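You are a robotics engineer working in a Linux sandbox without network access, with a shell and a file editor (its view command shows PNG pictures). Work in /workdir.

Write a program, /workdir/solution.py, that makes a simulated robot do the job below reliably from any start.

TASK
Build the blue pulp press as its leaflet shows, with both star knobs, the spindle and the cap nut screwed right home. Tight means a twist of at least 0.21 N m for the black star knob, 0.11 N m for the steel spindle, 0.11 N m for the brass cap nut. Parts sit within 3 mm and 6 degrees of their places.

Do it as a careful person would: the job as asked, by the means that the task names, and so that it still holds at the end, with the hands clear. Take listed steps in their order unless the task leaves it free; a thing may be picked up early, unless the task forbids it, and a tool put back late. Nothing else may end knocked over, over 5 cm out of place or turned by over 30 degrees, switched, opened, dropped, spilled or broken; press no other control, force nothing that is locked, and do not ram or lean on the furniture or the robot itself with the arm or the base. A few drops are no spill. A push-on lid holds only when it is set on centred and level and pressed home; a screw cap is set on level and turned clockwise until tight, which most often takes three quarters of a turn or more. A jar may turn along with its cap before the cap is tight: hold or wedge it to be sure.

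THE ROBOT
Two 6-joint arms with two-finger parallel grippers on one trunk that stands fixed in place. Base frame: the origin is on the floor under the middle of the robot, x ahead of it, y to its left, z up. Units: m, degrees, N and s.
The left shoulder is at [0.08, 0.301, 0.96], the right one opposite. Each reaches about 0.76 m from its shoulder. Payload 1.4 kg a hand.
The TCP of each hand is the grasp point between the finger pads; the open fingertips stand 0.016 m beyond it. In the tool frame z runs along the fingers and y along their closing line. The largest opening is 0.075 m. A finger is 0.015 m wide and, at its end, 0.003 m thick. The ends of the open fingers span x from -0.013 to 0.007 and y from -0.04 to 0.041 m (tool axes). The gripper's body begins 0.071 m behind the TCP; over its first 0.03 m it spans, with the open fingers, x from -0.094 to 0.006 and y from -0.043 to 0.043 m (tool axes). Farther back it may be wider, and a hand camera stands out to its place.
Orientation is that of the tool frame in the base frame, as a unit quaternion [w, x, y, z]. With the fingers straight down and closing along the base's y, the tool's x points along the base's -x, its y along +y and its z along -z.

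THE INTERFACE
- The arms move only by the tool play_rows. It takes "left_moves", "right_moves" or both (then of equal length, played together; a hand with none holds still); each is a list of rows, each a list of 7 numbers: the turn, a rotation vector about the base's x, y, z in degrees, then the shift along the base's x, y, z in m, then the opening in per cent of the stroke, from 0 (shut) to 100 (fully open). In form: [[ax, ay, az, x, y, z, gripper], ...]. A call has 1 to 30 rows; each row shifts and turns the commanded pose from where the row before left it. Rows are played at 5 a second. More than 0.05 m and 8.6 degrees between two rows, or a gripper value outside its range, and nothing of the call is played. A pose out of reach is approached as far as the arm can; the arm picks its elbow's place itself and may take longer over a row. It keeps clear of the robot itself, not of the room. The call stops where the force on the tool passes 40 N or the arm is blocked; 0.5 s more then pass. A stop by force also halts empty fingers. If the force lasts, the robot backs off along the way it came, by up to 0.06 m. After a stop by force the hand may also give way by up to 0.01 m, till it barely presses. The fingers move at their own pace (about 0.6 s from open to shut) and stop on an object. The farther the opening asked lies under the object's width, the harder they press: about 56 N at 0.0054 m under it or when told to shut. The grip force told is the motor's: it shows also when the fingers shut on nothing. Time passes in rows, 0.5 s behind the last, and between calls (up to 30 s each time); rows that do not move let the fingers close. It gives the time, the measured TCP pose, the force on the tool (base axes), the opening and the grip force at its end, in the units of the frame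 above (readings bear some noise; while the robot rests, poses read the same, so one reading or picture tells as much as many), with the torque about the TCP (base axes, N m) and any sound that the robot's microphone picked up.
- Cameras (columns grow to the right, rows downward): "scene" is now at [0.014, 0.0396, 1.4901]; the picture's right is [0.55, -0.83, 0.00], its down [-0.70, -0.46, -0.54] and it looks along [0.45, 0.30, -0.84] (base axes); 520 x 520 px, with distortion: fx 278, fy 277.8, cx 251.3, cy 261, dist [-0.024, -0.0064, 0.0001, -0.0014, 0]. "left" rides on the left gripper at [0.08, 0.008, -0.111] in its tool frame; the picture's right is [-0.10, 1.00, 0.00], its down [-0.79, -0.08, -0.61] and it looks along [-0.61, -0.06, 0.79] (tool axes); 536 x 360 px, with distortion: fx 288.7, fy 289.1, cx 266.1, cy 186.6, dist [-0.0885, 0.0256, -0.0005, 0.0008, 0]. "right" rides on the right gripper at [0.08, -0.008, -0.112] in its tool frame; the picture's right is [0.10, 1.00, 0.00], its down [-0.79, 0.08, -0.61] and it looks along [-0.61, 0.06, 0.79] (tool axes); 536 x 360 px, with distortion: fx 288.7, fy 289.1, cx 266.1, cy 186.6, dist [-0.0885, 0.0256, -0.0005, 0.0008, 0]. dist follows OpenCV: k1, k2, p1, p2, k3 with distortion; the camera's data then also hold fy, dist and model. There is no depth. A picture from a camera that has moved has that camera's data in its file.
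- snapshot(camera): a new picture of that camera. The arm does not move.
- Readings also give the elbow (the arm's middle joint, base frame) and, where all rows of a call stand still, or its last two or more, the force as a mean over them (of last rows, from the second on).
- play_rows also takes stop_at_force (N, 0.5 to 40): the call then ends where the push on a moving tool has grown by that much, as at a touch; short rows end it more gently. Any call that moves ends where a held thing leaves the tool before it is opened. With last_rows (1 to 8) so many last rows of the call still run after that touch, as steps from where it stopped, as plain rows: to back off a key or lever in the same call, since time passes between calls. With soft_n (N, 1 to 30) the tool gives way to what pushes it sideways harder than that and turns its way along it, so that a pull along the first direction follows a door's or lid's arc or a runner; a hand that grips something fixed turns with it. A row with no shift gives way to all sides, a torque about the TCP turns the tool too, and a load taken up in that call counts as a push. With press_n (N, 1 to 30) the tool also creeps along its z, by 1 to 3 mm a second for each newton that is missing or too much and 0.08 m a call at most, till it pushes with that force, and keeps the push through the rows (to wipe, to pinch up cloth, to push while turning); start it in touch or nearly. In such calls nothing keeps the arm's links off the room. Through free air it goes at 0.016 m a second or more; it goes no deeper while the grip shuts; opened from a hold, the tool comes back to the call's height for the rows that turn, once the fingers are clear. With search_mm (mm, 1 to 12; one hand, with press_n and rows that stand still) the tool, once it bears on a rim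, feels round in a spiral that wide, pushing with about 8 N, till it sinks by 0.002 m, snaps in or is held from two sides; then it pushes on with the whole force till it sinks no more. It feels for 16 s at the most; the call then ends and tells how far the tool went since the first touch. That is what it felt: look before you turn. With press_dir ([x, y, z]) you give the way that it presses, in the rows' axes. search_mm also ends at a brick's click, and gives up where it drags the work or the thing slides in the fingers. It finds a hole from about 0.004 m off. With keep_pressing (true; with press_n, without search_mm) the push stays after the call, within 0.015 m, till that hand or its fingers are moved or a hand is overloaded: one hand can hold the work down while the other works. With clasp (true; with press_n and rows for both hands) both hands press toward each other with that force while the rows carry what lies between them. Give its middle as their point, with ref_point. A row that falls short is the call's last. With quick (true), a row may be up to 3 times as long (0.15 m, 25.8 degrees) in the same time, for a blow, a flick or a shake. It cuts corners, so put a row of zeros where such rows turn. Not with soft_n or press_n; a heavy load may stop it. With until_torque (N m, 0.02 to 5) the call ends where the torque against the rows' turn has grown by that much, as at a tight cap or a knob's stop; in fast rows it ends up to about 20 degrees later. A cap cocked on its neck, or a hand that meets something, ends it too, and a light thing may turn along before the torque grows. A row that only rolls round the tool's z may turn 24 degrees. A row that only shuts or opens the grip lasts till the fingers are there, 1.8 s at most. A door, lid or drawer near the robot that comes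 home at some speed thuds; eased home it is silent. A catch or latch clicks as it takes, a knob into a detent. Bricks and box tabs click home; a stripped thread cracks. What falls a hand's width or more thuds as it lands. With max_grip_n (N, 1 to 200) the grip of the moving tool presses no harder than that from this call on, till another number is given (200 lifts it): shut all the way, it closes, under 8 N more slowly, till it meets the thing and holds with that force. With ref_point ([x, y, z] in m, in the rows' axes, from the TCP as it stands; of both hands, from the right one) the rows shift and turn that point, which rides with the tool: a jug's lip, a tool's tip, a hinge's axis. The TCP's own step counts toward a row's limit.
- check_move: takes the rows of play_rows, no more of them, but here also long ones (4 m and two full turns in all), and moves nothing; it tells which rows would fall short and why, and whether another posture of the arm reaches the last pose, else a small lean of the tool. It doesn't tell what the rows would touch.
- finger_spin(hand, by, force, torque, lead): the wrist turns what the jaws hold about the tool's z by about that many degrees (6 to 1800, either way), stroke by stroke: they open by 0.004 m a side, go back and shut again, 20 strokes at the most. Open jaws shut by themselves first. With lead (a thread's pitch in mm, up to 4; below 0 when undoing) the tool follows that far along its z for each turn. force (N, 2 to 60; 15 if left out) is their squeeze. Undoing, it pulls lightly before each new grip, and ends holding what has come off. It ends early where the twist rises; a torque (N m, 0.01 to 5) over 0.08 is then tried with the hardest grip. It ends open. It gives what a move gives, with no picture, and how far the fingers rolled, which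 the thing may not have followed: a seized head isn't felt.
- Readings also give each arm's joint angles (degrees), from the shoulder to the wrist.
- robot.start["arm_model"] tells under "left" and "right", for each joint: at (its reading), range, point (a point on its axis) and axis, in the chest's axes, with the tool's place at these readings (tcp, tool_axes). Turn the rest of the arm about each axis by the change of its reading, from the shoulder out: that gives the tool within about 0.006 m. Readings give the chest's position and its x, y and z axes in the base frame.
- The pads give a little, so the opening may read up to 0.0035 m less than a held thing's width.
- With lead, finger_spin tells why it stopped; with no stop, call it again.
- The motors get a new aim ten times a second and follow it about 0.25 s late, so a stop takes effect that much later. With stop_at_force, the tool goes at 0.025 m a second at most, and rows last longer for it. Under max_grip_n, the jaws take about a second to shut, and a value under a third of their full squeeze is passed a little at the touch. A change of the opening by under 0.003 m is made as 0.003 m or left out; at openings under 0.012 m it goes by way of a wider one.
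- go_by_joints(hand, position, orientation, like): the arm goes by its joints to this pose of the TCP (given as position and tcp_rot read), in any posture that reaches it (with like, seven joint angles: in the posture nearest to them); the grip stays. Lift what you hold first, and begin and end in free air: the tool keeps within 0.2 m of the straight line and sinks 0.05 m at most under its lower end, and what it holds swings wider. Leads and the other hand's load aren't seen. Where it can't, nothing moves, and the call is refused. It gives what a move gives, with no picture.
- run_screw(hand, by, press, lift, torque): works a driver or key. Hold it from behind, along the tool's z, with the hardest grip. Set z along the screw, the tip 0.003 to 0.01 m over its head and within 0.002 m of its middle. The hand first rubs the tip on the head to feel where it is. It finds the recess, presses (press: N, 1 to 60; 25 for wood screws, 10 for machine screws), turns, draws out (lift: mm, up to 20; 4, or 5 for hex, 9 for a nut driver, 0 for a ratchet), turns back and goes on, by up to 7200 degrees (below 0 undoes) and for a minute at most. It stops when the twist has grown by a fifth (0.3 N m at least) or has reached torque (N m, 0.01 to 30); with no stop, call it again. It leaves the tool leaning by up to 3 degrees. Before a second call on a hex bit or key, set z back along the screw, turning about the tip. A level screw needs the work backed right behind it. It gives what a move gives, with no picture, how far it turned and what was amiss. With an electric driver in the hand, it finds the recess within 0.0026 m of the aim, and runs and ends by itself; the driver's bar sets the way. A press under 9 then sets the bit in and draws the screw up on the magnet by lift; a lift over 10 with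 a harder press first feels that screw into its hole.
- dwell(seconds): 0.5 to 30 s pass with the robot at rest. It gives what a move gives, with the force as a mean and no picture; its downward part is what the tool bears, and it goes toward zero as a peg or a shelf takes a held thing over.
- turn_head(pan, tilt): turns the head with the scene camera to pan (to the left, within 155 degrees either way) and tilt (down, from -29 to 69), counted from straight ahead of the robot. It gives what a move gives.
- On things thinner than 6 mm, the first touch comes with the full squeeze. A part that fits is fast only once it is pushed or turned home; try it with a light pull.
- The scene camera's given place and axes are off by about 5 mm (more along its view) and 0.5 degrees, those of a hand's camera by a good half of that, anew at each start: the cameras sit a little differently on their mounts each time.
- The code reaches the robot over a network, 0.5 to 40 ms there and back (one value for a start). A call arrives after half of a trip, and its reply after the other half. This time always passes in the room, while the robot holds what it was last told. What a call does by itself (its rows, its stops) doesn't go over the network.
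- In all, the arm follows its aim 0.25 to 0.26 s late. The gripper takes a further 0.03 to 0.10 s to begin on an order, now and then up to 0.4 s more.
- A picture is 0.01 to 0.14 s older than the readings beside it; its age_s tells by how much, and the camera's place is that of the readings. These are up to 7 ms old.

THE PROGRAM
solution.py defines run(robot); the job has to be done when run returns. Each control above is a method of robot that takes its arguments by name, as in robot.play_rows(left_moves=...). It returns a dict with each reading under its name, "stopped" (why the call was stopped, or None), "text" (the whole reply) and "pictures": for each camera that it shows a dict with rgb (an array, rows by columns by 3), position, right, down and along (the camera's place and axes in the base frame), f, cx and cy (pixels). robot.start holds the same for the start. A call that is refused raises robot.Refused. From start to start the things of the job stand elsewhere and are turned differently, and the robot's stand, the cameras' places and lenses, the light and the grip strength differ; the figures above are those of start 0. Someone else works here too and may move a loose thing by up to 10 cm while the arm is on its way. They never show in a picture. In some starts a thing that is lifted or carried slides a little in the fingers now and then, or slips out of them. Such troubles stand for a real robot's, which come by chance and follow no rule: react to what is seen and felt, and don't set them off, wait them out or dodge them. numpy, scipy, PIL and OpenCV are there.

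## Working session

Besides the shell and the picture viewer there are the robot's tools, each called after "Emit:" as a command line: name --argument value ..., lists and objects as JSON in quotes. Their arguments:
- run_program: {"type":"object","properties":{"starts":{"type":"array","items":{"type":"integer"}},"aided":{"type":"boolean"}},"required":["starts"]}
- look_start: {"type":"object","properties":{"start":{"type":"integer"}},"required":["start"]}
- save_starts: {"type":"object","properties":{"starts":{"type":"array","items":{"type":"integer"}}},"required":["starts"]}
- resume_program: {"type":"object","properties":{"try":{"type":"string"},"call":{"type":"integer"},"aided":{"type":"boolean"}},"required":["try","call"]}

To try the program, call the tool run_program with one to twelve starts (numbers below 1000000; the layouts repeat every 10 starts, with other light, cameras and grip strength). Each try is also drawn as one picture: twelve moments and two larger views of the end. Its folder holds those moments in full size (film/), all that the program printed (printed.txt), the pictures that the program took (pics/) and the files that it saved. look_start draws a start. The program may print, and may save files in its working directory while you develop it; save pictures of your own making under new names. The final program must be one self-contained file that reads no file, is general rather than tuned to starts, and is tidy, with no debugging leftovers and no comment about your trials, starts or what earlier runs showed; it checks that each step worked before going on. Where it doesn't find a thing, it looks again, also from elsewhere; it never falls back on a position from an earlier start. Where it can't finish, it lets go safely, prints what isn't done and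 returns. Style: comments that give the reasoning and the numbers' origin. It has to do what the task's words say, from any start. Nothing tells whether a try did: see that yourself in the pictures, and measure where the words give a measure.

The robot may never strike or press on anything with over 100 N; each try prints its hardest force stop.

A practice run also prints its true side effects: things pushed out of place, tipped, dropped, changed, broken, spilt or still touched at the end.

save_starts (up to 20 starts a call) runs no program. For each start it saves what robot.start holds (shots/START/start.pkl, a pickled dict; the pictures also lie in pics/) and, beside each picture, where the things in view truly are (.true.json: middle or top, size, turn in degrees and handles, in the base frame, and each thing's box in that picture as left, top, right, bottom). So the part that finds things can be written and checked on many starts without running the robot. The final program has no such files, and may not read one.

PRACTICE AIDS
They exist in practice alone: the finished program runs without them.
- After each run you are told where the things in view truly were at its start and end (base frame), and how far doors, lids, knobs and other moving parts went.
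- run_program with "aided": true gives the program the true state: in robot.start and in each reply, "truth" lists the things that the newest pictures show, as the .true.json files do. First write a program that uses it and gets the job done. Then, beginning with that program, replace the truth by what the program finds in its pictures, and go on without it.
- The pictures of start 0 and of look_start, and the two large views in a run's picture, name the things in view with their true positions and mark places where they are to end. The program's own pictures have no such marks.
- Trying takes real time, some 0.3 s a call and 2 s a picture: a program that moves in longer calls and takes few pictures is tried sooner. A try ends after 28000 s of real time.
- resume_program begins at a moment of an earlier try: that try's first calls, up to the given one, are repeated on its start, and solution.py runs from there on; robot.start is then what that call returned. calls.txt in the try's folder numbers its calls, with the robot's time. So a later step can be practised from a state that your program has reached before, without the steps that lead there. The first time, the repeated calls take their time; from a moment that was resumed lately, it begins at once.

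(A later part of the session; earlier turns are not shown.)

Emit:
run_program --starts '[92,102,112,122,99,109]' --aided true

```text
start 92: the program ran to its end; ended at 600 s after 239 calls; force stops 0; side effects: none; picture: runs/027_start92/film.png
truly, at the start (base frame, m): white drip cup middle [0.532, 0.23, 0.756], turned 104.0 degrees; steel juice dish middle [0.408, 0.15, 0.751], turned -176.0 degrees; white drain disc middle [0.369, -0.002, 0.747], turned 88.0 degrees; steel press basket middle [0.513, 0.135, 0.77], turned -82.0 degrees; wooden ram middle [0.627, 0.131, 0.77], turned 153.0 degrees; steel pillar middle [0.533, -0.422, 0.78], turned -94.0 degrees; steel pillar middle [0.614, -0.318, 0.78], turned -168.0 degrees; blue yoke middle [0.395, -0.187, 0.751], turned -83.0 degrees; red hand wheel middle [0.423, -0.383, 0.752], turned 37.0 degrees; black star knob middle [0.476, -0.293, 0.75], turned 96.0 degrees; black star knob middle [0.537, -0.294, 0.75], turned -72.0 degrees; steel spindle middle [0.74, -0.087, 0.754], turned 140.0 degrees; brass cap nut middle [0.61, -0.364, 0.75], turned 51.0 degrees; green bottle middle [0.396, 0.374, 0.78], turned -110.0 degrees; orange bottle middle [0.432, 0.31, 0.78], turned -103.0 degrees; purple bottle middle [0.468, 0.374, 0.78], turned -96.0 degrees
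truly, at the end (base frame, m): white drip cup middle [0.532, 0.23, 0.756], turned 104.0 degrees; steel juice dish middle [0.408, 0.15, 0.751], turned -176.0 degrees; white drain disc middle [0.369, -0.002, 0.747], turned 88.0 degrees; steel press basket middle [0.513, 0.135, 0.77], turned -82.0 degrees; wooden ram middle [0.627, 0.131, 0.77], turned 153.0 degrees; steel pillar middle [0.533, -0.42, 0.78], turned -96.0 degrees; steel pillar middle [0.614, -0.318, 0.78], turned -168.0 degrees; blue yoke middle [0.395, -0.187, 0.751], turned -83.0 degrees; red hand wheel middle [0.423, -0.383, 0.752], turned 37.0 degrees; black star knob middle [0.476, -0.293, 0.75], turned 96.0 degrees; black star knob middle [0.537, -0.294, 0.75], turned -72.0 degrees; steel spindle middle [0.723, -0.138, 0.754], turned 138.0 degrees; brass cap nut middle [0.61, -0.364, 0.75], turned 51.0 degrees; green bottle middle [0.396, 0.374, 0.78], turned -110.0 degrees; orange bottle middle [0.432, 0.31, 0.78], turned -103.0 degrees; purple bottle middle [0.468, 0.374, 0.78], turned -96.0 degrees
The fingers don't get round the pillar; trying again
Not done: cup, dish, disc, basket, ram, pillar, pillar, yoke, knob, knob, spindle, wheel, nut

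start 102: the program ran to its end; ended at 585 s after 239 calls; force stops 0; side effects: none; picture: runs/027_start102/film.png
truly, at the start (base frame, m): white drip cup middle [0.532, 0.23, 0.756], turned 104.0 degrees; steel juice dish middle [0.408, 0.15, 0.751], turned -176.0 degrees; white drain disc middle [0.369, -0.002, 0.747], turned 88.0 degrees; steel press basket middle [0.513, 0.135, 0.77], turned -82.0 degrees; wooden ram middle [0.627, 0.131, 0.77], turned 153.0 degrees; steel pillar middle [0.533, -0.422, 0.78], turned -94.0 degrees; steel pillar middle [0.614, -0.318, 0.78], turned -168.0 degrees; blue yoke middle [0.395, -0.187, 0.751], turned -83.0 degrees; red hand wheel middle [0.423, -0.383, 0.752], turned 37.0 degrees; black star knob middle [0.476, -0.293, 0.75], turned 96.0 degrees; black star knob middle [0.537, -0.294, 0.75], turned -72.0 degrees; steel spindle middle [0.74, -0.087, 0.754], turned 140.0 degrees; brass cap nut middle [0.61, -0.364, 0.75], turned 51.0 degrees; green bottle middle [0.396, 0.374, 0.78], turned -110.0 degrees; orange bottle middle [0.432, 0.31, 0.78], turned -103.0 degrees; purple bottle middle [0.468, 0.374, 0.78], turned -96.0 degrees
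truly, at the end (base frame, m): white drip cup middle [0.532, 0.23, 0.756], turned 104.0 degrees; steel juice dish middle [0.408, 0.15, 0.751], turned -176.0 degrees; white drain disc middle [0.369, -0.002, 0.747], turned 88.0 degrees; steel press basket middle [0.513, 0.135, 0.77], turned -82.0 degrees; wooden ram middle [0.627, 0.131, 0.77], turned 153.0 degrees; steel pillar middle [0.533, -0.42, 0.78], turned -91.0 degrees; steel pillar middle [0.614, -0.318, 0.78], turned -168.0 degrees; blue yoke middle [0.395, -0.187, 0.751], turned -83.0 degrees; red hand wheel middle [0.423, -0.383, 0.752], turned 37.0 degrees; black star knob middle [0.476, -0.293, 0.75], turned 96.0 degrees; black star knob middle [0.537, -0.294, 0.75], turned -72.0 degrees; steel spindle middle [0.718, -0.146, 0.754], turned 124.0 degrees; brass cap nut middle [0.61, -0.364, 0.75], turned 51.0 degrees; green bottle middle [0.396, 0.374, 0.78], turned -110.0 degrees; orange bottle middle [0.432, 0.31, 0.78], turned -103.0 degrees; purple bottle middle [0.468, 0.374, 0.78], turned -96.0 degrees
Not done: cup, dish, disc, basket, ram, pillar, pillar, yoke, knob, knob, spindle, wheel, nut

start 112: the program ran to its end; ended at 808 s after 326 calls; force stops 0; side effects: none; picture: runs/027_start112/film.png
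truly, at the start (base frame, m): white drip cup middle [0.532, 0.23, 0.756], turned 104.0 degrees; steel juice dish middle [0.408, 0.15, 0.751], turned -176.0 degrees; white drain disc middle [0.369, -0.002, 0.747], turned 88.0 degrees; steel press basket middle [0.513, 0.135, 0.77], turned -82.0 degrees; wooden ram middle [0.627, 0.131, 0.77], turned 153.0 degrees; steel pillar middle [0.533, -0.422, 0.78], turned -94.0 degrees; blue yoke middle [0.395, -0.187, 0.751], turned -83.0 degrees; red hand wheel middle [0.423, -0.383, 0.752], turned 37.0 degrees; black star knob middle [0.476, -0.293, 0.75], turned 96.0 degrees; black star knob middle [0.537, -0.294, 0.75], turned -72.0 degrees; steel spindle middle [0.74, -0.087, 0.754], turned 140.0 degrees; green bottle middle [0.396, 0.374, 0.78], turned -110.0 degrees; orange bottle middle [0.432, 0.31, 0.78], turned -103.0 degrees; purple bottle middle [0.468, 0.374, 0.78], turned -96.0 degrees; brown carton back bottom flap middle [0.414, 0.53, 0.751], turned to 0.0 degrees (shut 90.0, open 0.0); yellow bottle middle [0.504, 0.31, 0.78], turned -89.0 degrees
truly, at the end (base frame, m): white drip cup middle [0.532, 0.23, 0.756], turned 104.0 degrees; steel juice dish middle [0.408, 0.15, 0.751], turned -176.0 degrees; white drain disc middle [0.369, -0.002, 0.747], turned 88.0 degrees; steel press basket middle [0.513, 0.135, 0.77], turned -82.0 degrees; wooden ram middle [0.627, 0.131, 0.77], turned 153.0 degrees; steel pillar middle [0.533, -0.419, 0.78], turned -91.0 degrees; steel pillar middle [0.614, -0.318, 0.78], turned -168.0 degrees; blue yoke middle [0.395, -0.187, 0.751], turned -83.0 degrees; red hand wheel middle [0.423, -0.383, 0.752], turned 37.0 degrees; black star knob middle [0.476, -0.293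, 0.75], turned 96.0 degrees; black star knob middle [0.537, -0.294, 0.75], turned -72.0 degrees; steel spindle middle [0.724, -0.148, 0.754], turned 155.0 degrees; brass cap nut middle [0.61, -0.364, 0.75], turned 51.0 degrees; green bottle middle [0.396, 0.374, 0.78], turned -110.0 degrees; orange bottle middle [0.432, 0.31, 0.78], turned -103.0 degrees; purple bottle middle [0.468, 0.374, 0.78], turned -96.0 degrees
truly, parts that move: brown carton back bottom flap turns from 90 (shut) to 0 (open) degrees: 0 at the start, 0 to 0 on the way, 0 at the end
Not done: cup, dish, disc, basket, ram, pillar, pillar, yoke, knob, knob, spindle, wheel, nut

start 122: the program ran to its end; ended at 574 s after 228 calls; force stops 0; side effects: none; picture: runs/027_start122/film.png
truly, at the start (base frame, m): steel juice dish middle [0.408, 0.15, 0.751], turned -176.0 degrees; white drain disc middle [0.369, -0.002, 0.747], turned 88.0 degrees; steel press basket middle [0.513, 0.135, 0.77], turned -82.0 degrees; wooden ram middle [0.627, 0.131, 0.77], turned 153.0 degrees; steel pillar middle [0.533, -0.422, 0.78], turned -94.0 degrees; steel pillar middle [0.614, -0.318, 0.78], turned -168.0 degrees; blue yoke middle [0.395, -0.187, 0.751], turned -83.0 degrees; red hand wheel middle [0.423, -0.383, 0.752], turned 37.0 degrees; black star knob middle [0.476, -0.293, 0.75], turned 96.0 degrees; black star knob middle [0.537, -0.294, 0.75], turned -72.0 degrees; steel spindle middle [0.74, -0.087, 0.754], turned 140.0 degrees; brass cap nut middle [0.61, -0.364, 0.75], turned 51.0 degrees; orange bottle middle [0.432, 0.31, 0.78], turned -103.0 degrees; yellow bottle middle [0.504, 0.31, 0.78], turned -89.0 degrees; green bottle middle [0.396, 0.374,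 0.78], turned -110.0 degrees; blue press base middle [0.531, -0.07, 0.828], turned -90.0 degrees
truly, at the end (base frame, m): white drip cup middle [0.532, 0.23, 0.756], turned 104.0 degrees; steel juice dish middle [0.408, 0.15, 0.751], turned -176.0 degrees; white drain disc middle [0.369, -0.002, 0.747], turned 88.0 degrees; steel press basket middle [0.513, 0.135, 0.77], turned -82.0 degrees; wooden ram middle [0.627, 0.131, 0.77], turned 153.0 degrees; steel pillar middle [0.53, -0.416, 0.78], turned -50.0 degrees; steel pillar middle [0.614, -0.318, 0.78], turned -168.0 degrees; blue yoke middle [0.395, -0.187, 0.751], turned -83.0 degrees; red hand wheel middle [0.423, -0.383, 0.752], turned 37.0 degrees; black star knob middle [0.476, -0.293, 0.75], turned 96.0 degrees; black star knob middle [0.537, -0.294, 0.75], turned -72.0 degrees; steel spindle middle [0.458, 0.032, 0.755], turned 119.0 degrees; brass cap nut middle [0.61, -0.364, 0.75], turned 51.0 degrees; green bottle middle [0.396, 0.374, 0.78], turned -110.0 degrees; orange bottle middle [0.432, 0.31, 0.78], turned -103.0 degrees; purple bottle middle [0.468, 0.374, 0.78], turned -96.0 degrees
The spindle is not where it was; trying again
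Not done: cup, dish, disc, basket, ram, pillar, pillar, yoke, knob, knob, spindle, wheel, nut

start 99: the program ran to its end; ended at 318 s after 145 calls; force stops 0; side effects: none; picture: runs/027_start99/film.png
truly, at the start (base frame, m): white drip cup middle [0.505, 0.437, 0.756], turned -136.0 degrees; steel juice dish middle [0.265, 0.357, 0.751], turned -67.0 degrees; white drain disc middle [0.307, 0.243, 0.747], turned -42.0 degrees; steel press basket middle [0.378, 0.435, 0.77], turned -45.0 degrees; wooden ram middle [0.34, 0.568, 0.77], turned -36.0 degrees; steel pillar middle [0.444, 0.048, 0.78], turned 75.0 degrees; steel pillar middle [0.328, 0.172, 0.78], turned -39.0 degrees; blue yoke middle [0.443, 0.13, 0.751], turned -41.0 degrees; red hand wheel middle [0.783, 0.227, 0.752], turned -94.0 degrees; black star knob middle [0.688, 0.064, 0.75], turned 40.0 degrees; black star knob middle [0.658, 0.298, 0.75], turned -43.0 degrees; steel spindle middle [0.551, 0.193, 0.754], turned -105.0 degrees; brass cap nut middle [0.617, 0.108, 0.75], turned -79.0 degrees; pink bottle middle [0.224, 0.591, 0.78], turned -30.0 degrees; blue press base middle [0.46, 0.29, 0.828], turned -45.0 degrees; purple bottle middle [0.102, 0.56, 0.78], turned -51.0 degrees
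truly, at the end (base frame, m): white drip cup middle [0.505, 0.437, 0.756], turned -136.0 degrees; steel juice dish middle [0.265, 0.357, 0.751], turned -67.0 degrees; white drain disc middle [0.307, 0.243, 0.747], turned -42.0 degrees; steel press basket middle [0.378, 0.435, 0.77], turned -45.0 degrees; wooden ram middle [0.34, 0.568, 0.77], turned -36.0 degrees; steel pillar middle [0.444, 0.048, 0.78], turned 75.0 degrees; steel pillar middle [0.33, 0.169, 0.78], turned -51.0 degrees; blue yoke middle [0.443, 0.13, 0.751], turned -41.0 degrees; red hand wheel middle [0.566, 0.381, 0.752], turned -117.0 degrees; black star knob middle [0.688, 0.064, 0.75], turned 40.0 degrees; black star knob middle [0.658, 0.298, 0.75], turned -43.0 degrees; steel spindle middle [0.551, 0.193, 0.754], turned -105.0 degrees; brass cap nut middle [0.617, 0.108, 0.75], turned -79.0 degrees; orange bottle middle [0.122, 0.489, 0.78], turned -58.0 degrees
Not done: cup, dish, disc, basket, ram, pillar, pillar, yoke, knob, knob, spindle, wheel, nut

start 109: the program ran to its end; ended at 488 s after 235 calls; force stops 0; side effects: none; picture: runs/027_start109/film.png
truly, at the start (base frame, m): white drip cup middle [0.505, 0.437, 0.756], turned -136.0 degrees; steel juice dish middle [0.265, 0.357, 0.751], turned -67.0 degrees; white drain disc middle [0.307, 0.243, 0.747], turned -42.0 degrees; steel press basket middle [0.378, 0.435, 0.77], turned -45.0 degrees; wooden ram middle [0.34, 0.568, 0.77], turned -36.0 degrees; steel pillar middle [0.444, 0.048, 0.78], turned 75.0 degrees; steel pillar middle [0.328, 0.172, 0.78], turned -39.0 degrees; blue yoke middle [0.443, 0.13, 0.751], turned -41.0 degrees; red hand wheel middle [0.783, 0.227, 0.752], turned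 -94.0 degrees; black star knob middle [0.688, 0.064, 0.75], turned 40.0 degrees; black star knob middle [0.658, 0.298, 0.75], turned -43.0 degrees; steel spindle middle [0.551, 0.193, 0.754], turned -105.0 degrees; brass cap nut middle [0.617, 0.108, 0.75], turned -79.0 degrees; blue press base middle [0.46, 0.29, 0.828], turned -45.0 degrees; purple bottle middle [0.102, 0.56, 0.78], turned -51.0 degrees; green bottle middle [0.051, 0.509, 0.78], turned -65.0 degrees
truly, at the end (base frame, m): white drip cup middle [0.505, 0.437, 0.756], turned -136.0 degrees; steel juice dish middle [0.265, 0.357, 0.751], turned -67.0 degrees; white drain disc middle [0.319, 0.29, 0.747], turned -44.0 degrees; steel press basket middle [0.378, 0.435, 0.77], turned -45.0 degrees; wooden ram middle [0.34, 0.568, 0.77], turned -36.0 degrees; steel pillar middle [0.444, 0.048, 0.78], turned 75.0 degrees; steel pillar middle [0.33, 0.173, 0.78], turned -47.0 degrees; blue yoke middle [0.443, 0.13, 0.751], turned -41.0 degrees; red hand wheel middle [0.566, 0.382, 0.752], turned -133.0 degrees; black star knob middle [0.688, 0.064, 0.75], turned 40.0 degrees; black star knob middle [0.658, 0.298, 0.75], turned -43.0 degrees; steel spindle middle [0.551, 0.193, 0.754], turned -105.0 degrees; brass cap nut middle [0.617, 0.108, 0.75], turned -79.0 degrees; orange bottle middle [0.122, 0.489, 0.78], turned -58.0 degrees
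The left arm stopped in row 8 (left hand): the held thing left the tool; the commanded pose is now the measured one; trying again
Not done: cup, dish, disc, basket, ram, pillar, pillar, yoke, knob, knob, spindle, wheel, nut
```

```bash
cd /workdir; ls; ls runs | tail -20; wc -l src/*.py
```

```text
F.pkl
G.pkl
a1.py
a2.py
a3.py
a4.py
a5.py
a6.py
a7.py
a8.py
a9.py
b1.py
b2.py
b3.py
b4.py
b5.py
build.py
c1.py
c2.py
c3.py
c4.py
c5.py
c6.py
cams.pkl
cams2.pkl
cl.py
d1.py
d2.py
d3.py
d4.py
d5.py
d6.py
d7.py
d8.py
d9.py
dev
ds
dsu.py
e.py
e1.py
e2.py
e3.py
e4.py
e5.py
e6.py
e7.py
e8.py
e9.py
ed.py
exp
fs1.py
h1.py
hm.py
k1.py
k2.py
k3.py
kin.py
lay.py
lay2.py
lay3.py
lays.pkl
lint.py
m1.py
m2.py
m3.py
m4.py
m5.py
m6.py
m7.py
m8.py
m9.py
mk_lay.py
mock.py
off.py
old
p1.py
p2.py
p3.py
pics
plot.py
q1.py
q2.py
q3.py
q4.py
q5.py
q6.py
q7.py
q8.py
q9.py
r1.py
resume.txt
rk.py
rk10.py
rk11.py
rk2.py
rk3.py
rk4.py
rk5.py
rk6.py
rk7.py
rk8.py
rk9.py
runs
s1.py
s2.py
s3.py
s4.py
s5.py
s6.py
s7.py
s8.py
sh.py
sh2.py
sheet.py
shots
sl.py
solution.py
sp.pkl
sp2.pkl
sp9.py
spd.py
src
start0
tab.py
tab2.py
tb1.py
tb2.py
tb3.py
tb4.py
util.py
v.py
v2.py
v3.py
v4.py
v5.py
025_start68
025_start69
025_start72
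025_start79
026_start80
026_start81
026_start82
026_start83
026_start84
026_start85
026_start86
026_start87
026_start88
026_start89
027_start102
027_start109
027_start112
027_start122
027_start92
027_start99
   344 src/10_shapes.py
    88 src/20_parts.py
   149 src/30_kinematics.py
   175 src/40_vision.py
   226 src/45_search.py
   238 src/50_arm.py
   186 src/60_room.py
   398 src/70_survey.py
   308 src/75_planning.py
   386 src/80_handling.py
    83 src/85_screwing.py
   177 src/90_run.py
  2758 total
```

```bash
cd /workdir; for d in runs/027_*; do echo "== $d"; wc -l $d/dev.txt; done; cat runs/027_start92/dev.txt | cut -c1-260 | head -120
```

```text
== runs/027_start102
97 runs/027_start102/dev.txt
== runs/027_start109
100 runs/027_start109/dev.txt
== runs/027_start112
161 runs/027_start112/dev.txt
== runs/027_start122
100 runs/027_start122/dev.txt
== runs/027_start92
108 runs/027_start92/dev.txt
== runs/027_start99
56 runs/027_start99/dev.txt
start 92 /workdir/runs/027_start92
[64] spot yoke 0 0.83 0 0.29 0 0.18 0 0.0710
[64] spot holder 0 0.93 0 0.36 0 0.39 0 0.44
[64] spot ram 0 0.85 0 0.29 0 0.14 0 0.17
[64] spot wheel 0 0.85 0 0.17 0 0.14 0 0.17
[64] spot knob 0 0.76 0 0.83 0 0.18 0 0.22
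[64] spot knob 0 0.76 0 0.14 0 0.14 0 0.20
[64] spot nut 0 0.78 0 0.33 0 0.34 0 0.22
[64] spot dish 0 0.65 0 0.20 0 0.23 0 0.0872
[64] spot basket 0 0.67 0 0.25 0 0.19 0 0.14
[64] spot disc 0 0.87 0 0.11 0 0.21 0 0.15
[64] spot cup 0 0.82 0 0.16 0 0.27 0 0.12
[64] spot pillar 0 0.84 0 0.72 0 0.12 0 0.30
[64] spot pillar 0 0.72 0 0.12 0 0.30 0 0.11
[64] glints 16.20 16.20 16.20 4.30 15.60 -7.10 13.70 10.10 0.50 -8.20
[75] spindle #1 20.92
== checkpoint survey 75 t 176.1 wall 289 cpu 72 MB 384
[('base', [0.563, -0.068, 0.736]), ('leaflet', [0.763, 0.003, 0.736]), ('yoke', [0.398, -0.187, 0.736]), ('holder', [0.56, -0.229, 0.736]), ('ram', [0.631, 0.134, 0.736]), ('wheel', [0.428, -0.384, 0.736]), ('knob', [0.481, -0.292, 0.736]), ('knob', [0.541, -0
[75] rake False -0.55 -70.00 -57.00 -0.0000 42.00 63.00 -61.00 -8.00 -8.00 9.00 [[ 0.14 -0.44 -0.4   0.85 -0.45  0.54]]
[75] rake False -0.77 -70.00 -57.00 -0.0000 12.00 53.00 110.00 -8.00 -10.00 9.00 [[ 0.34 -0.59 -0.68  0.84  0.48  0.44]]
[75] rake True 0.0295 -70.00 -57.00 -0.0000 -4.00 57.00 -74.00 29.00 -13.00 3.00 [[0.74 0.09 0.1  1.   0.12 0.11]]
[75] rake True -0.0099 -70.00 -57.00 -0.0000 5.00 58.00 104.00 32.00 -8.00 6.00 [[1.   0.46 0.05 1.   0.09 0.06]]
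[75] rake False -0.48 -85.00 -30.00 -0.0000 32.00 72.00 -58.00 25.00 -10.00 8.00 [[-0.28 -0.39 -0.36  1.    0.18  0.04]]
[75] rake False -1.21 -85.00 -30.00 -0.0000 22.00 59.00 97.00 33.00 6.00 4.00 [[-1.14  0.93 -0.73  1.    1.    0.54]]
[75] rake True 0.25 -85.00 -30.00 -0.0000 32.00 63.00 -38.00 26.00 -7.00 8.00 [[0.69 0.74 0.29 1.   0.43 0.33]]
[75] rake True 0.23 -85.00 -30.00 -0.0000 6.00 55.00 104.00 30.00 -8.00 5.00 [[0.97 0.75 0.27 1.   0.31 0.29]]
[75] rake False -0.47 -31.00 -52.00 -0.0000 36.00 53.00 -48.00 -30.00 1.00 9.00 [[ 0.35  0.52 -0.4   0.28  0.68  0.52]]
[75] rake False -0.56 -31.00 -52.00 -0.0000 7.00 54.00 88.00 -11.00 10.00 8.00 [[ 1.   -0.41 -0.47  0.33  0.1   0.44]]
[75] rake True 0.71 -31.00 -52.00 -0.0000 3.00 62.00 -38.00 54.00 6.00 7.00 [[0.78 0.8  0.76 1.   1.   0.73]]
[75] rake False -0.62 -9.00 -49.00 -0.0000 47.00 71.00 -75.00 28.00 10.00 8.00 [[ 0.06 -0.5  -0.51  1.   -0.26 -0.12]]
[75] rake False -0.92 -9.00 -49.00 -0.0000 3.00 55.00 98.00 -6.00 10.00 7.00 [[ 1.   -0.69 -0.83  1.   -0.44  0.68]]
   before [([0.74, -0.087, 0.754], 140.0, 90)] hoe True [-3. 15.  6.] [-31. -52.  -0.]
[81] eye #2 0.72 1.00
[83] eye #3 0.79 1.00
   trim [[-3.1,-0.4,-4.0 -3.0,0.2,-3.9 -0.9,-0.3,-1.9]] rot [-0.1  0.2 -0.2]
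   trim [[-1.9,0.6,-3.4 -1.9,0.6,-3.3 -0.8,0.4,-2.3 -0.6,0.3,-1.8 -0.8,0.4,-1.9 -0.6,0.3,-1.7 1.3,-0.2,5.2]] rot [ 0.  -0.7 -0.1]
[94] mishap the fingers don't get round the pillar
[96] rake False -0.58 -70.00 -57.00 -0.0000 40.00 64.00 -46.00 -8.00 -9.00 7.00 [[-0.04 -0.03 -0.49  1.   -0.44  0.75]]
[96] rake False -0.60 -70.00 -57.00 -0.0000 10.00 45.00 101.00 -15.00 8.00 4.00 [[-0.18 -0.48 -0.5  -0.42  1.    0.52]]
[96] rake True -0.0752 -70.00 -57.00 -0.0000 41.00 69.00 -39.00 29.00 -8.00 7.00 [[ 0.17  1.   -0.01  1.   -0.01  0.06]]
[96] rake True -0.0398 -70.00 -57.00 -0.0000 2.00 49.00 96.00 27.00 -10.00 6.00 [[0.21 0.48 0.03 1.   0.03 0.03]]
[96] rake False -0.69 -85.00 -30.00 -0.0000 33.00 70.00 -54.00 22.00 -5.00 9.00 [[-0.3  -0.6  -0.48  1.    1.   -0.2 ]]
[96] rake False -1.21 -85.00 -30.00 -0.0000 21.00 58.00 98.00 37.00 3.00 -3.00 [[-1.14  0.81 -0.31  1.    1.    0.77]]
[96] rake True 0.23 -85.00 -30.00 -0.0000 33.00 63.00 -46.00 30.00 -8.00 4.00 [[0.79 0.54 0.28 1.   0.38 0.3 ]]
[96] rake True 0.27 -85.00 -30.00 -0.0000 7.00 47.00 114.00 25.00 -10.00 7.00 [[0.35 1.   0.32 1.   0.31 0.33]]
[96] rake False -0.57 -31.00 -52.00 -0.0000 35.00 56.00 -37.00 -28.00 10.00 4.00 [[ 0.87 -0.47 -0.48 -0.48  0.04  1.  ]]
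[96] rake False -0.52 -31.00 -52.00 -0.0000 8.00 52.00 93.00 -11.00 10.00 9.00 [[ 0.9  -0.18 -0.44  0.36  0.14  0.42]]
[96] rake True 0.73 -31.00 -52.00 -0.0000 7.00 59.00 -54.00 55.00 7.00 8.00 [[0.77 0.81 0.75 1.   1.   0.75]]
[96] rake False -0.60 -9.00 -49.00 -0.0000 47.00 70.00 -76.00 28.00 10.00 9.00 [[-0.12 -0.46 -0.49  1.   -0.27 -0.24]]
[96] rake False -0.56 -9.00 -49.00 -0.0000 10.00 54.00 115.00 -18.00 0.0000 9.00 [[ 1.   -0.09 -0.47 -0.46  0.34  0.26]]
   before [([0.74, -0.087, 0.754], 140.0, 90)] hoe True [-3. 16.  6.] [-31. -52.  -0.]
[105] eye #4 0.73 1.00
[107] eye #5 0.78 1.00
   trim [[-1.5,-1.2,-0.6]] rot [-0.3  0.4 -0.2]
   trim [[0.6,-1.0,1.6 0.7,0.2,1.6 0.6,0.3,1.4 0.6,0.1,1.4 0.7,0.1,1.3 0.3,0.2,0.9]] rot [-0.1  0.2  0.2]
[116] grip [ 0.1 -0.1 -0.2 -0.6 -0.1 -0.3] 0.0187
[118] hold #6 0.74 0.70 0.61 [-0.2  0.   0.1 -0.   0.1 -0.5] inhand [-0.4 -0.1  7.3] 15.00
[121] lying #7 0.0000 0.47 [  0.   -0.  -18.   -8.8 -27.8   0. ]
   true [([0.74, -0.087, 0.754], 140.0, 90)]
   trim [[5.1,3.5,9.7 4.2,2.4,7.2 3.0,1.8,4.5 0.9,0.7,0.3]] rot [ 0.3 -0.2  0.1]
[126] lying #8 0.0000 0.36 [  0.    0.  -18.   -0.8 -19.8   0. ]
   true [([0.74, -0.087, 0.754], 140.0, 90)]
   trim [[1.5,1.0,1.9 0.8,0.5,0.4]] rot [ 0.1 -0.2  0.3]
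   trim [[-0.9,-2.0,-3.8 -0.2,-1.7,-2.9 0.8,-1.2,-0.9]] rot [-0.2  0.2 -0.3]
[133] hooked [ 0.4 -1.  -0.3  4.2  0.5  0.9]
[134] raked [-0.7  1.1 -1.  -3.3 -6.2 -4.1]
[137] hold #9 0.84 0.81 0.72 [-0.1 -0.3  0.  -0.2  0.1  0.1] inhand [-0.2 -0.1  7.3] 14.70
   trim [[-1.3,0.7,-2.2]] rot [-0.1  0.3  0.3]
[152] glints 15.90 15.70 14.70 15.80 15.00 -4.80 -2.30 13.00 1.50 -5.90 -5.60
[163] spindle #10 23.54
[163] again #11 True
   truth [([0.738, -0.104, 0.754], 135.0, 90)] believed [0.742, -0.101, 0.75]
   after [([0.738, -0.104, 0.754], 135.0, 90)] [([0.532, -0.421, 0.78], -95.0, 0), ([0.614, -0.318, 0.78], -168.0, 0)] [([0.531, -0.07, 0.828], -90.0, 0)] holds 0.0
[163] rake False -0.20 -63.00 -49.00 -0.0000 40.00 60.00 -53.00 -10.00 -10.00 9.00 [[ 0.21  0.1  -0.09 -0.05  0.3  -0.11]]
[163] rake False -0.68 -63.00 -49.00 -0.0000 -5.00 41.00 89.00 -33.00 -10.00 5.00 [[ 0.7  -0.01 -0.6   0.13  0.12  1.  ]]
[163] rake True 0.0532 -63.00 -49.00 -0.0000 45.00 72.00 -63.00 32.00 -11.00 3.00 [[0.92 1.   0.1  1.   0.1  0.12]]
[163] rake True -0.0580 -63.00 -49.00 -0.0000 -3.00 57.00 97.00 31.00 -12.00 3.00 [[ 1.    0.65  0.08  1.   -0.    0.  ]]
[163] rake False -0.10 -67.00 -22.00 -0.0000 30.00 69.00 -55.00 27.00 -10.00 8.00 [[ 0.01  0.07  0.    1.    0.13 -0.02]]
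[163] rake False -1.20 -67.00 -22.00 -0.0000 8.00 40.00 87.00 28.00 -6.00 6.00 [[-1.14  0.99  0.01  1.    0.92  0.48]]
[163] rake True 0.20 -67.00 -22.00 -0.0000 27.00 70.00 -30.00 29.00 -10.00 3.00 [[1.   0.52 0.31 1.   0.25 0.27]]
[163] rake True 0.34 -67.00 -22.00 -0.0000 -2.00 53.00 72.00 26.00 -8.00 8.00 [[0.78 0.66 0.42 1.   0.4  0.38]]
[163] rake False -0.53 -48.00 -76.00 -0.0000 33.00 63.00 -55.00 -7.00 10.00 9.00 [[ 1.   -0.42 -0.46  0.82  0.22  0.41]]
[163] rake False -0.47 -48.00 -76.00 -0.0000 -9.00 40.00 70.00 -27.00 10.00 9.00 [[-0.16 -0.36 -0.33  0.31 -0.29  0.53]]
[163] rake True 0.71 -48.00 -76.00 -0.0000 48.00 74.00 -57.00 53.00 6.00 6.00 [[0.73 0.86 0.75 0.75 0.84 0.75]]
   before [([0.738, -0.104, 0.754], 135.0, 90)] hoe True [-6. 16.  5.] [-48. -76.   0.]
[171] eye #12 0.76 0.98
[173] eye #13 0.78 1.00
   trim [[-0.1,1.5,1.1]] rot [-0.1 -0.1  0.1]
   trim [[-0.9,0.0,-3.3 -1.3,0.1,-3.3 -1.4,0.1,-3.2 0.4,-0.2,1.5 0.3,-0.1,1.6 -0.0,-0.1,1.3 -0.1,-0.1,1.3]] rot [ 0.  -0.2 -0.1]
[183] grip [-0.   0.2  0.1  0.3  0.  -0.4] 0.0191
[185] hold #14 0.82 0.78 0.69 [ 0.1 -0.3 -0.  -0.7 -0.3 -0.2] inhand [-0.5 -0.2  7.3] 24.60
[189] lying #15 12.78 1.00 [ 0.   0.  -3.   3.5 -2.   0. ]
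   true [([0.738, -0.104, 0.754], 135.0, 90)]
   trim [[2.5,2.6,3.0 0.7,1.3,-1.1 -1.8,0.3,-4.9 -0.8,0.3,-3.2 -0.3,0.4,-1.6]] rot [0.1 0.4 0.5]
[195] lying #16 13.32 1.00 [ 0.   0.  -0.  -0.1 -1.9  0. ]
   true [([0.738, -0.104, 0.754], 135.0, 90)]
   trim [[-1.3,-0.4,-1.9 -0.3,-0.3,-0.2]] rot [0.1 0.  0.7]
   trim [[0.7,-1.4,-0.6 -0.8,0.4,-2.1]] rot [-0.   0.2  0.1]
[201] hooked [ 0.2 -1.3  0.1  5.4  1.3  5.6]
[203] raked [ -0.9   2.9  -1.   -9.7  -7.9 -16.1]
[206] hold #17 0.89 0.86 0.77 [-0.1 -0.2  0.  -0.6  0.1  0.5] inhand [-0.8 -0.2  7.7] 24.40
   trim [[-1.0,-0.0,-0.4]] rot [ 0.   0.3 -0.1]
[221] glints 18.40 18.50 2.50 16.60 15.30 -1.90 18.60 -5.10 13.30 -7.60
[232] spindle #18 31.65
[232] again #19 True
   truth [([0.723, -0.138, 0.754], 138.0, 90)] believed [0.727, -0.136, 0.75]
   after [([0.723, -0.138, 0.754], 138.0, 90)] [([0.533, -0.42, 0.78], -96.0, 0), ([0.614, -0.318, 0.78], -168.0, 0)] [([0.531, -0.07, 0.828], -90.0, 0)] holds 0.20063847191250117
done fetch only
```

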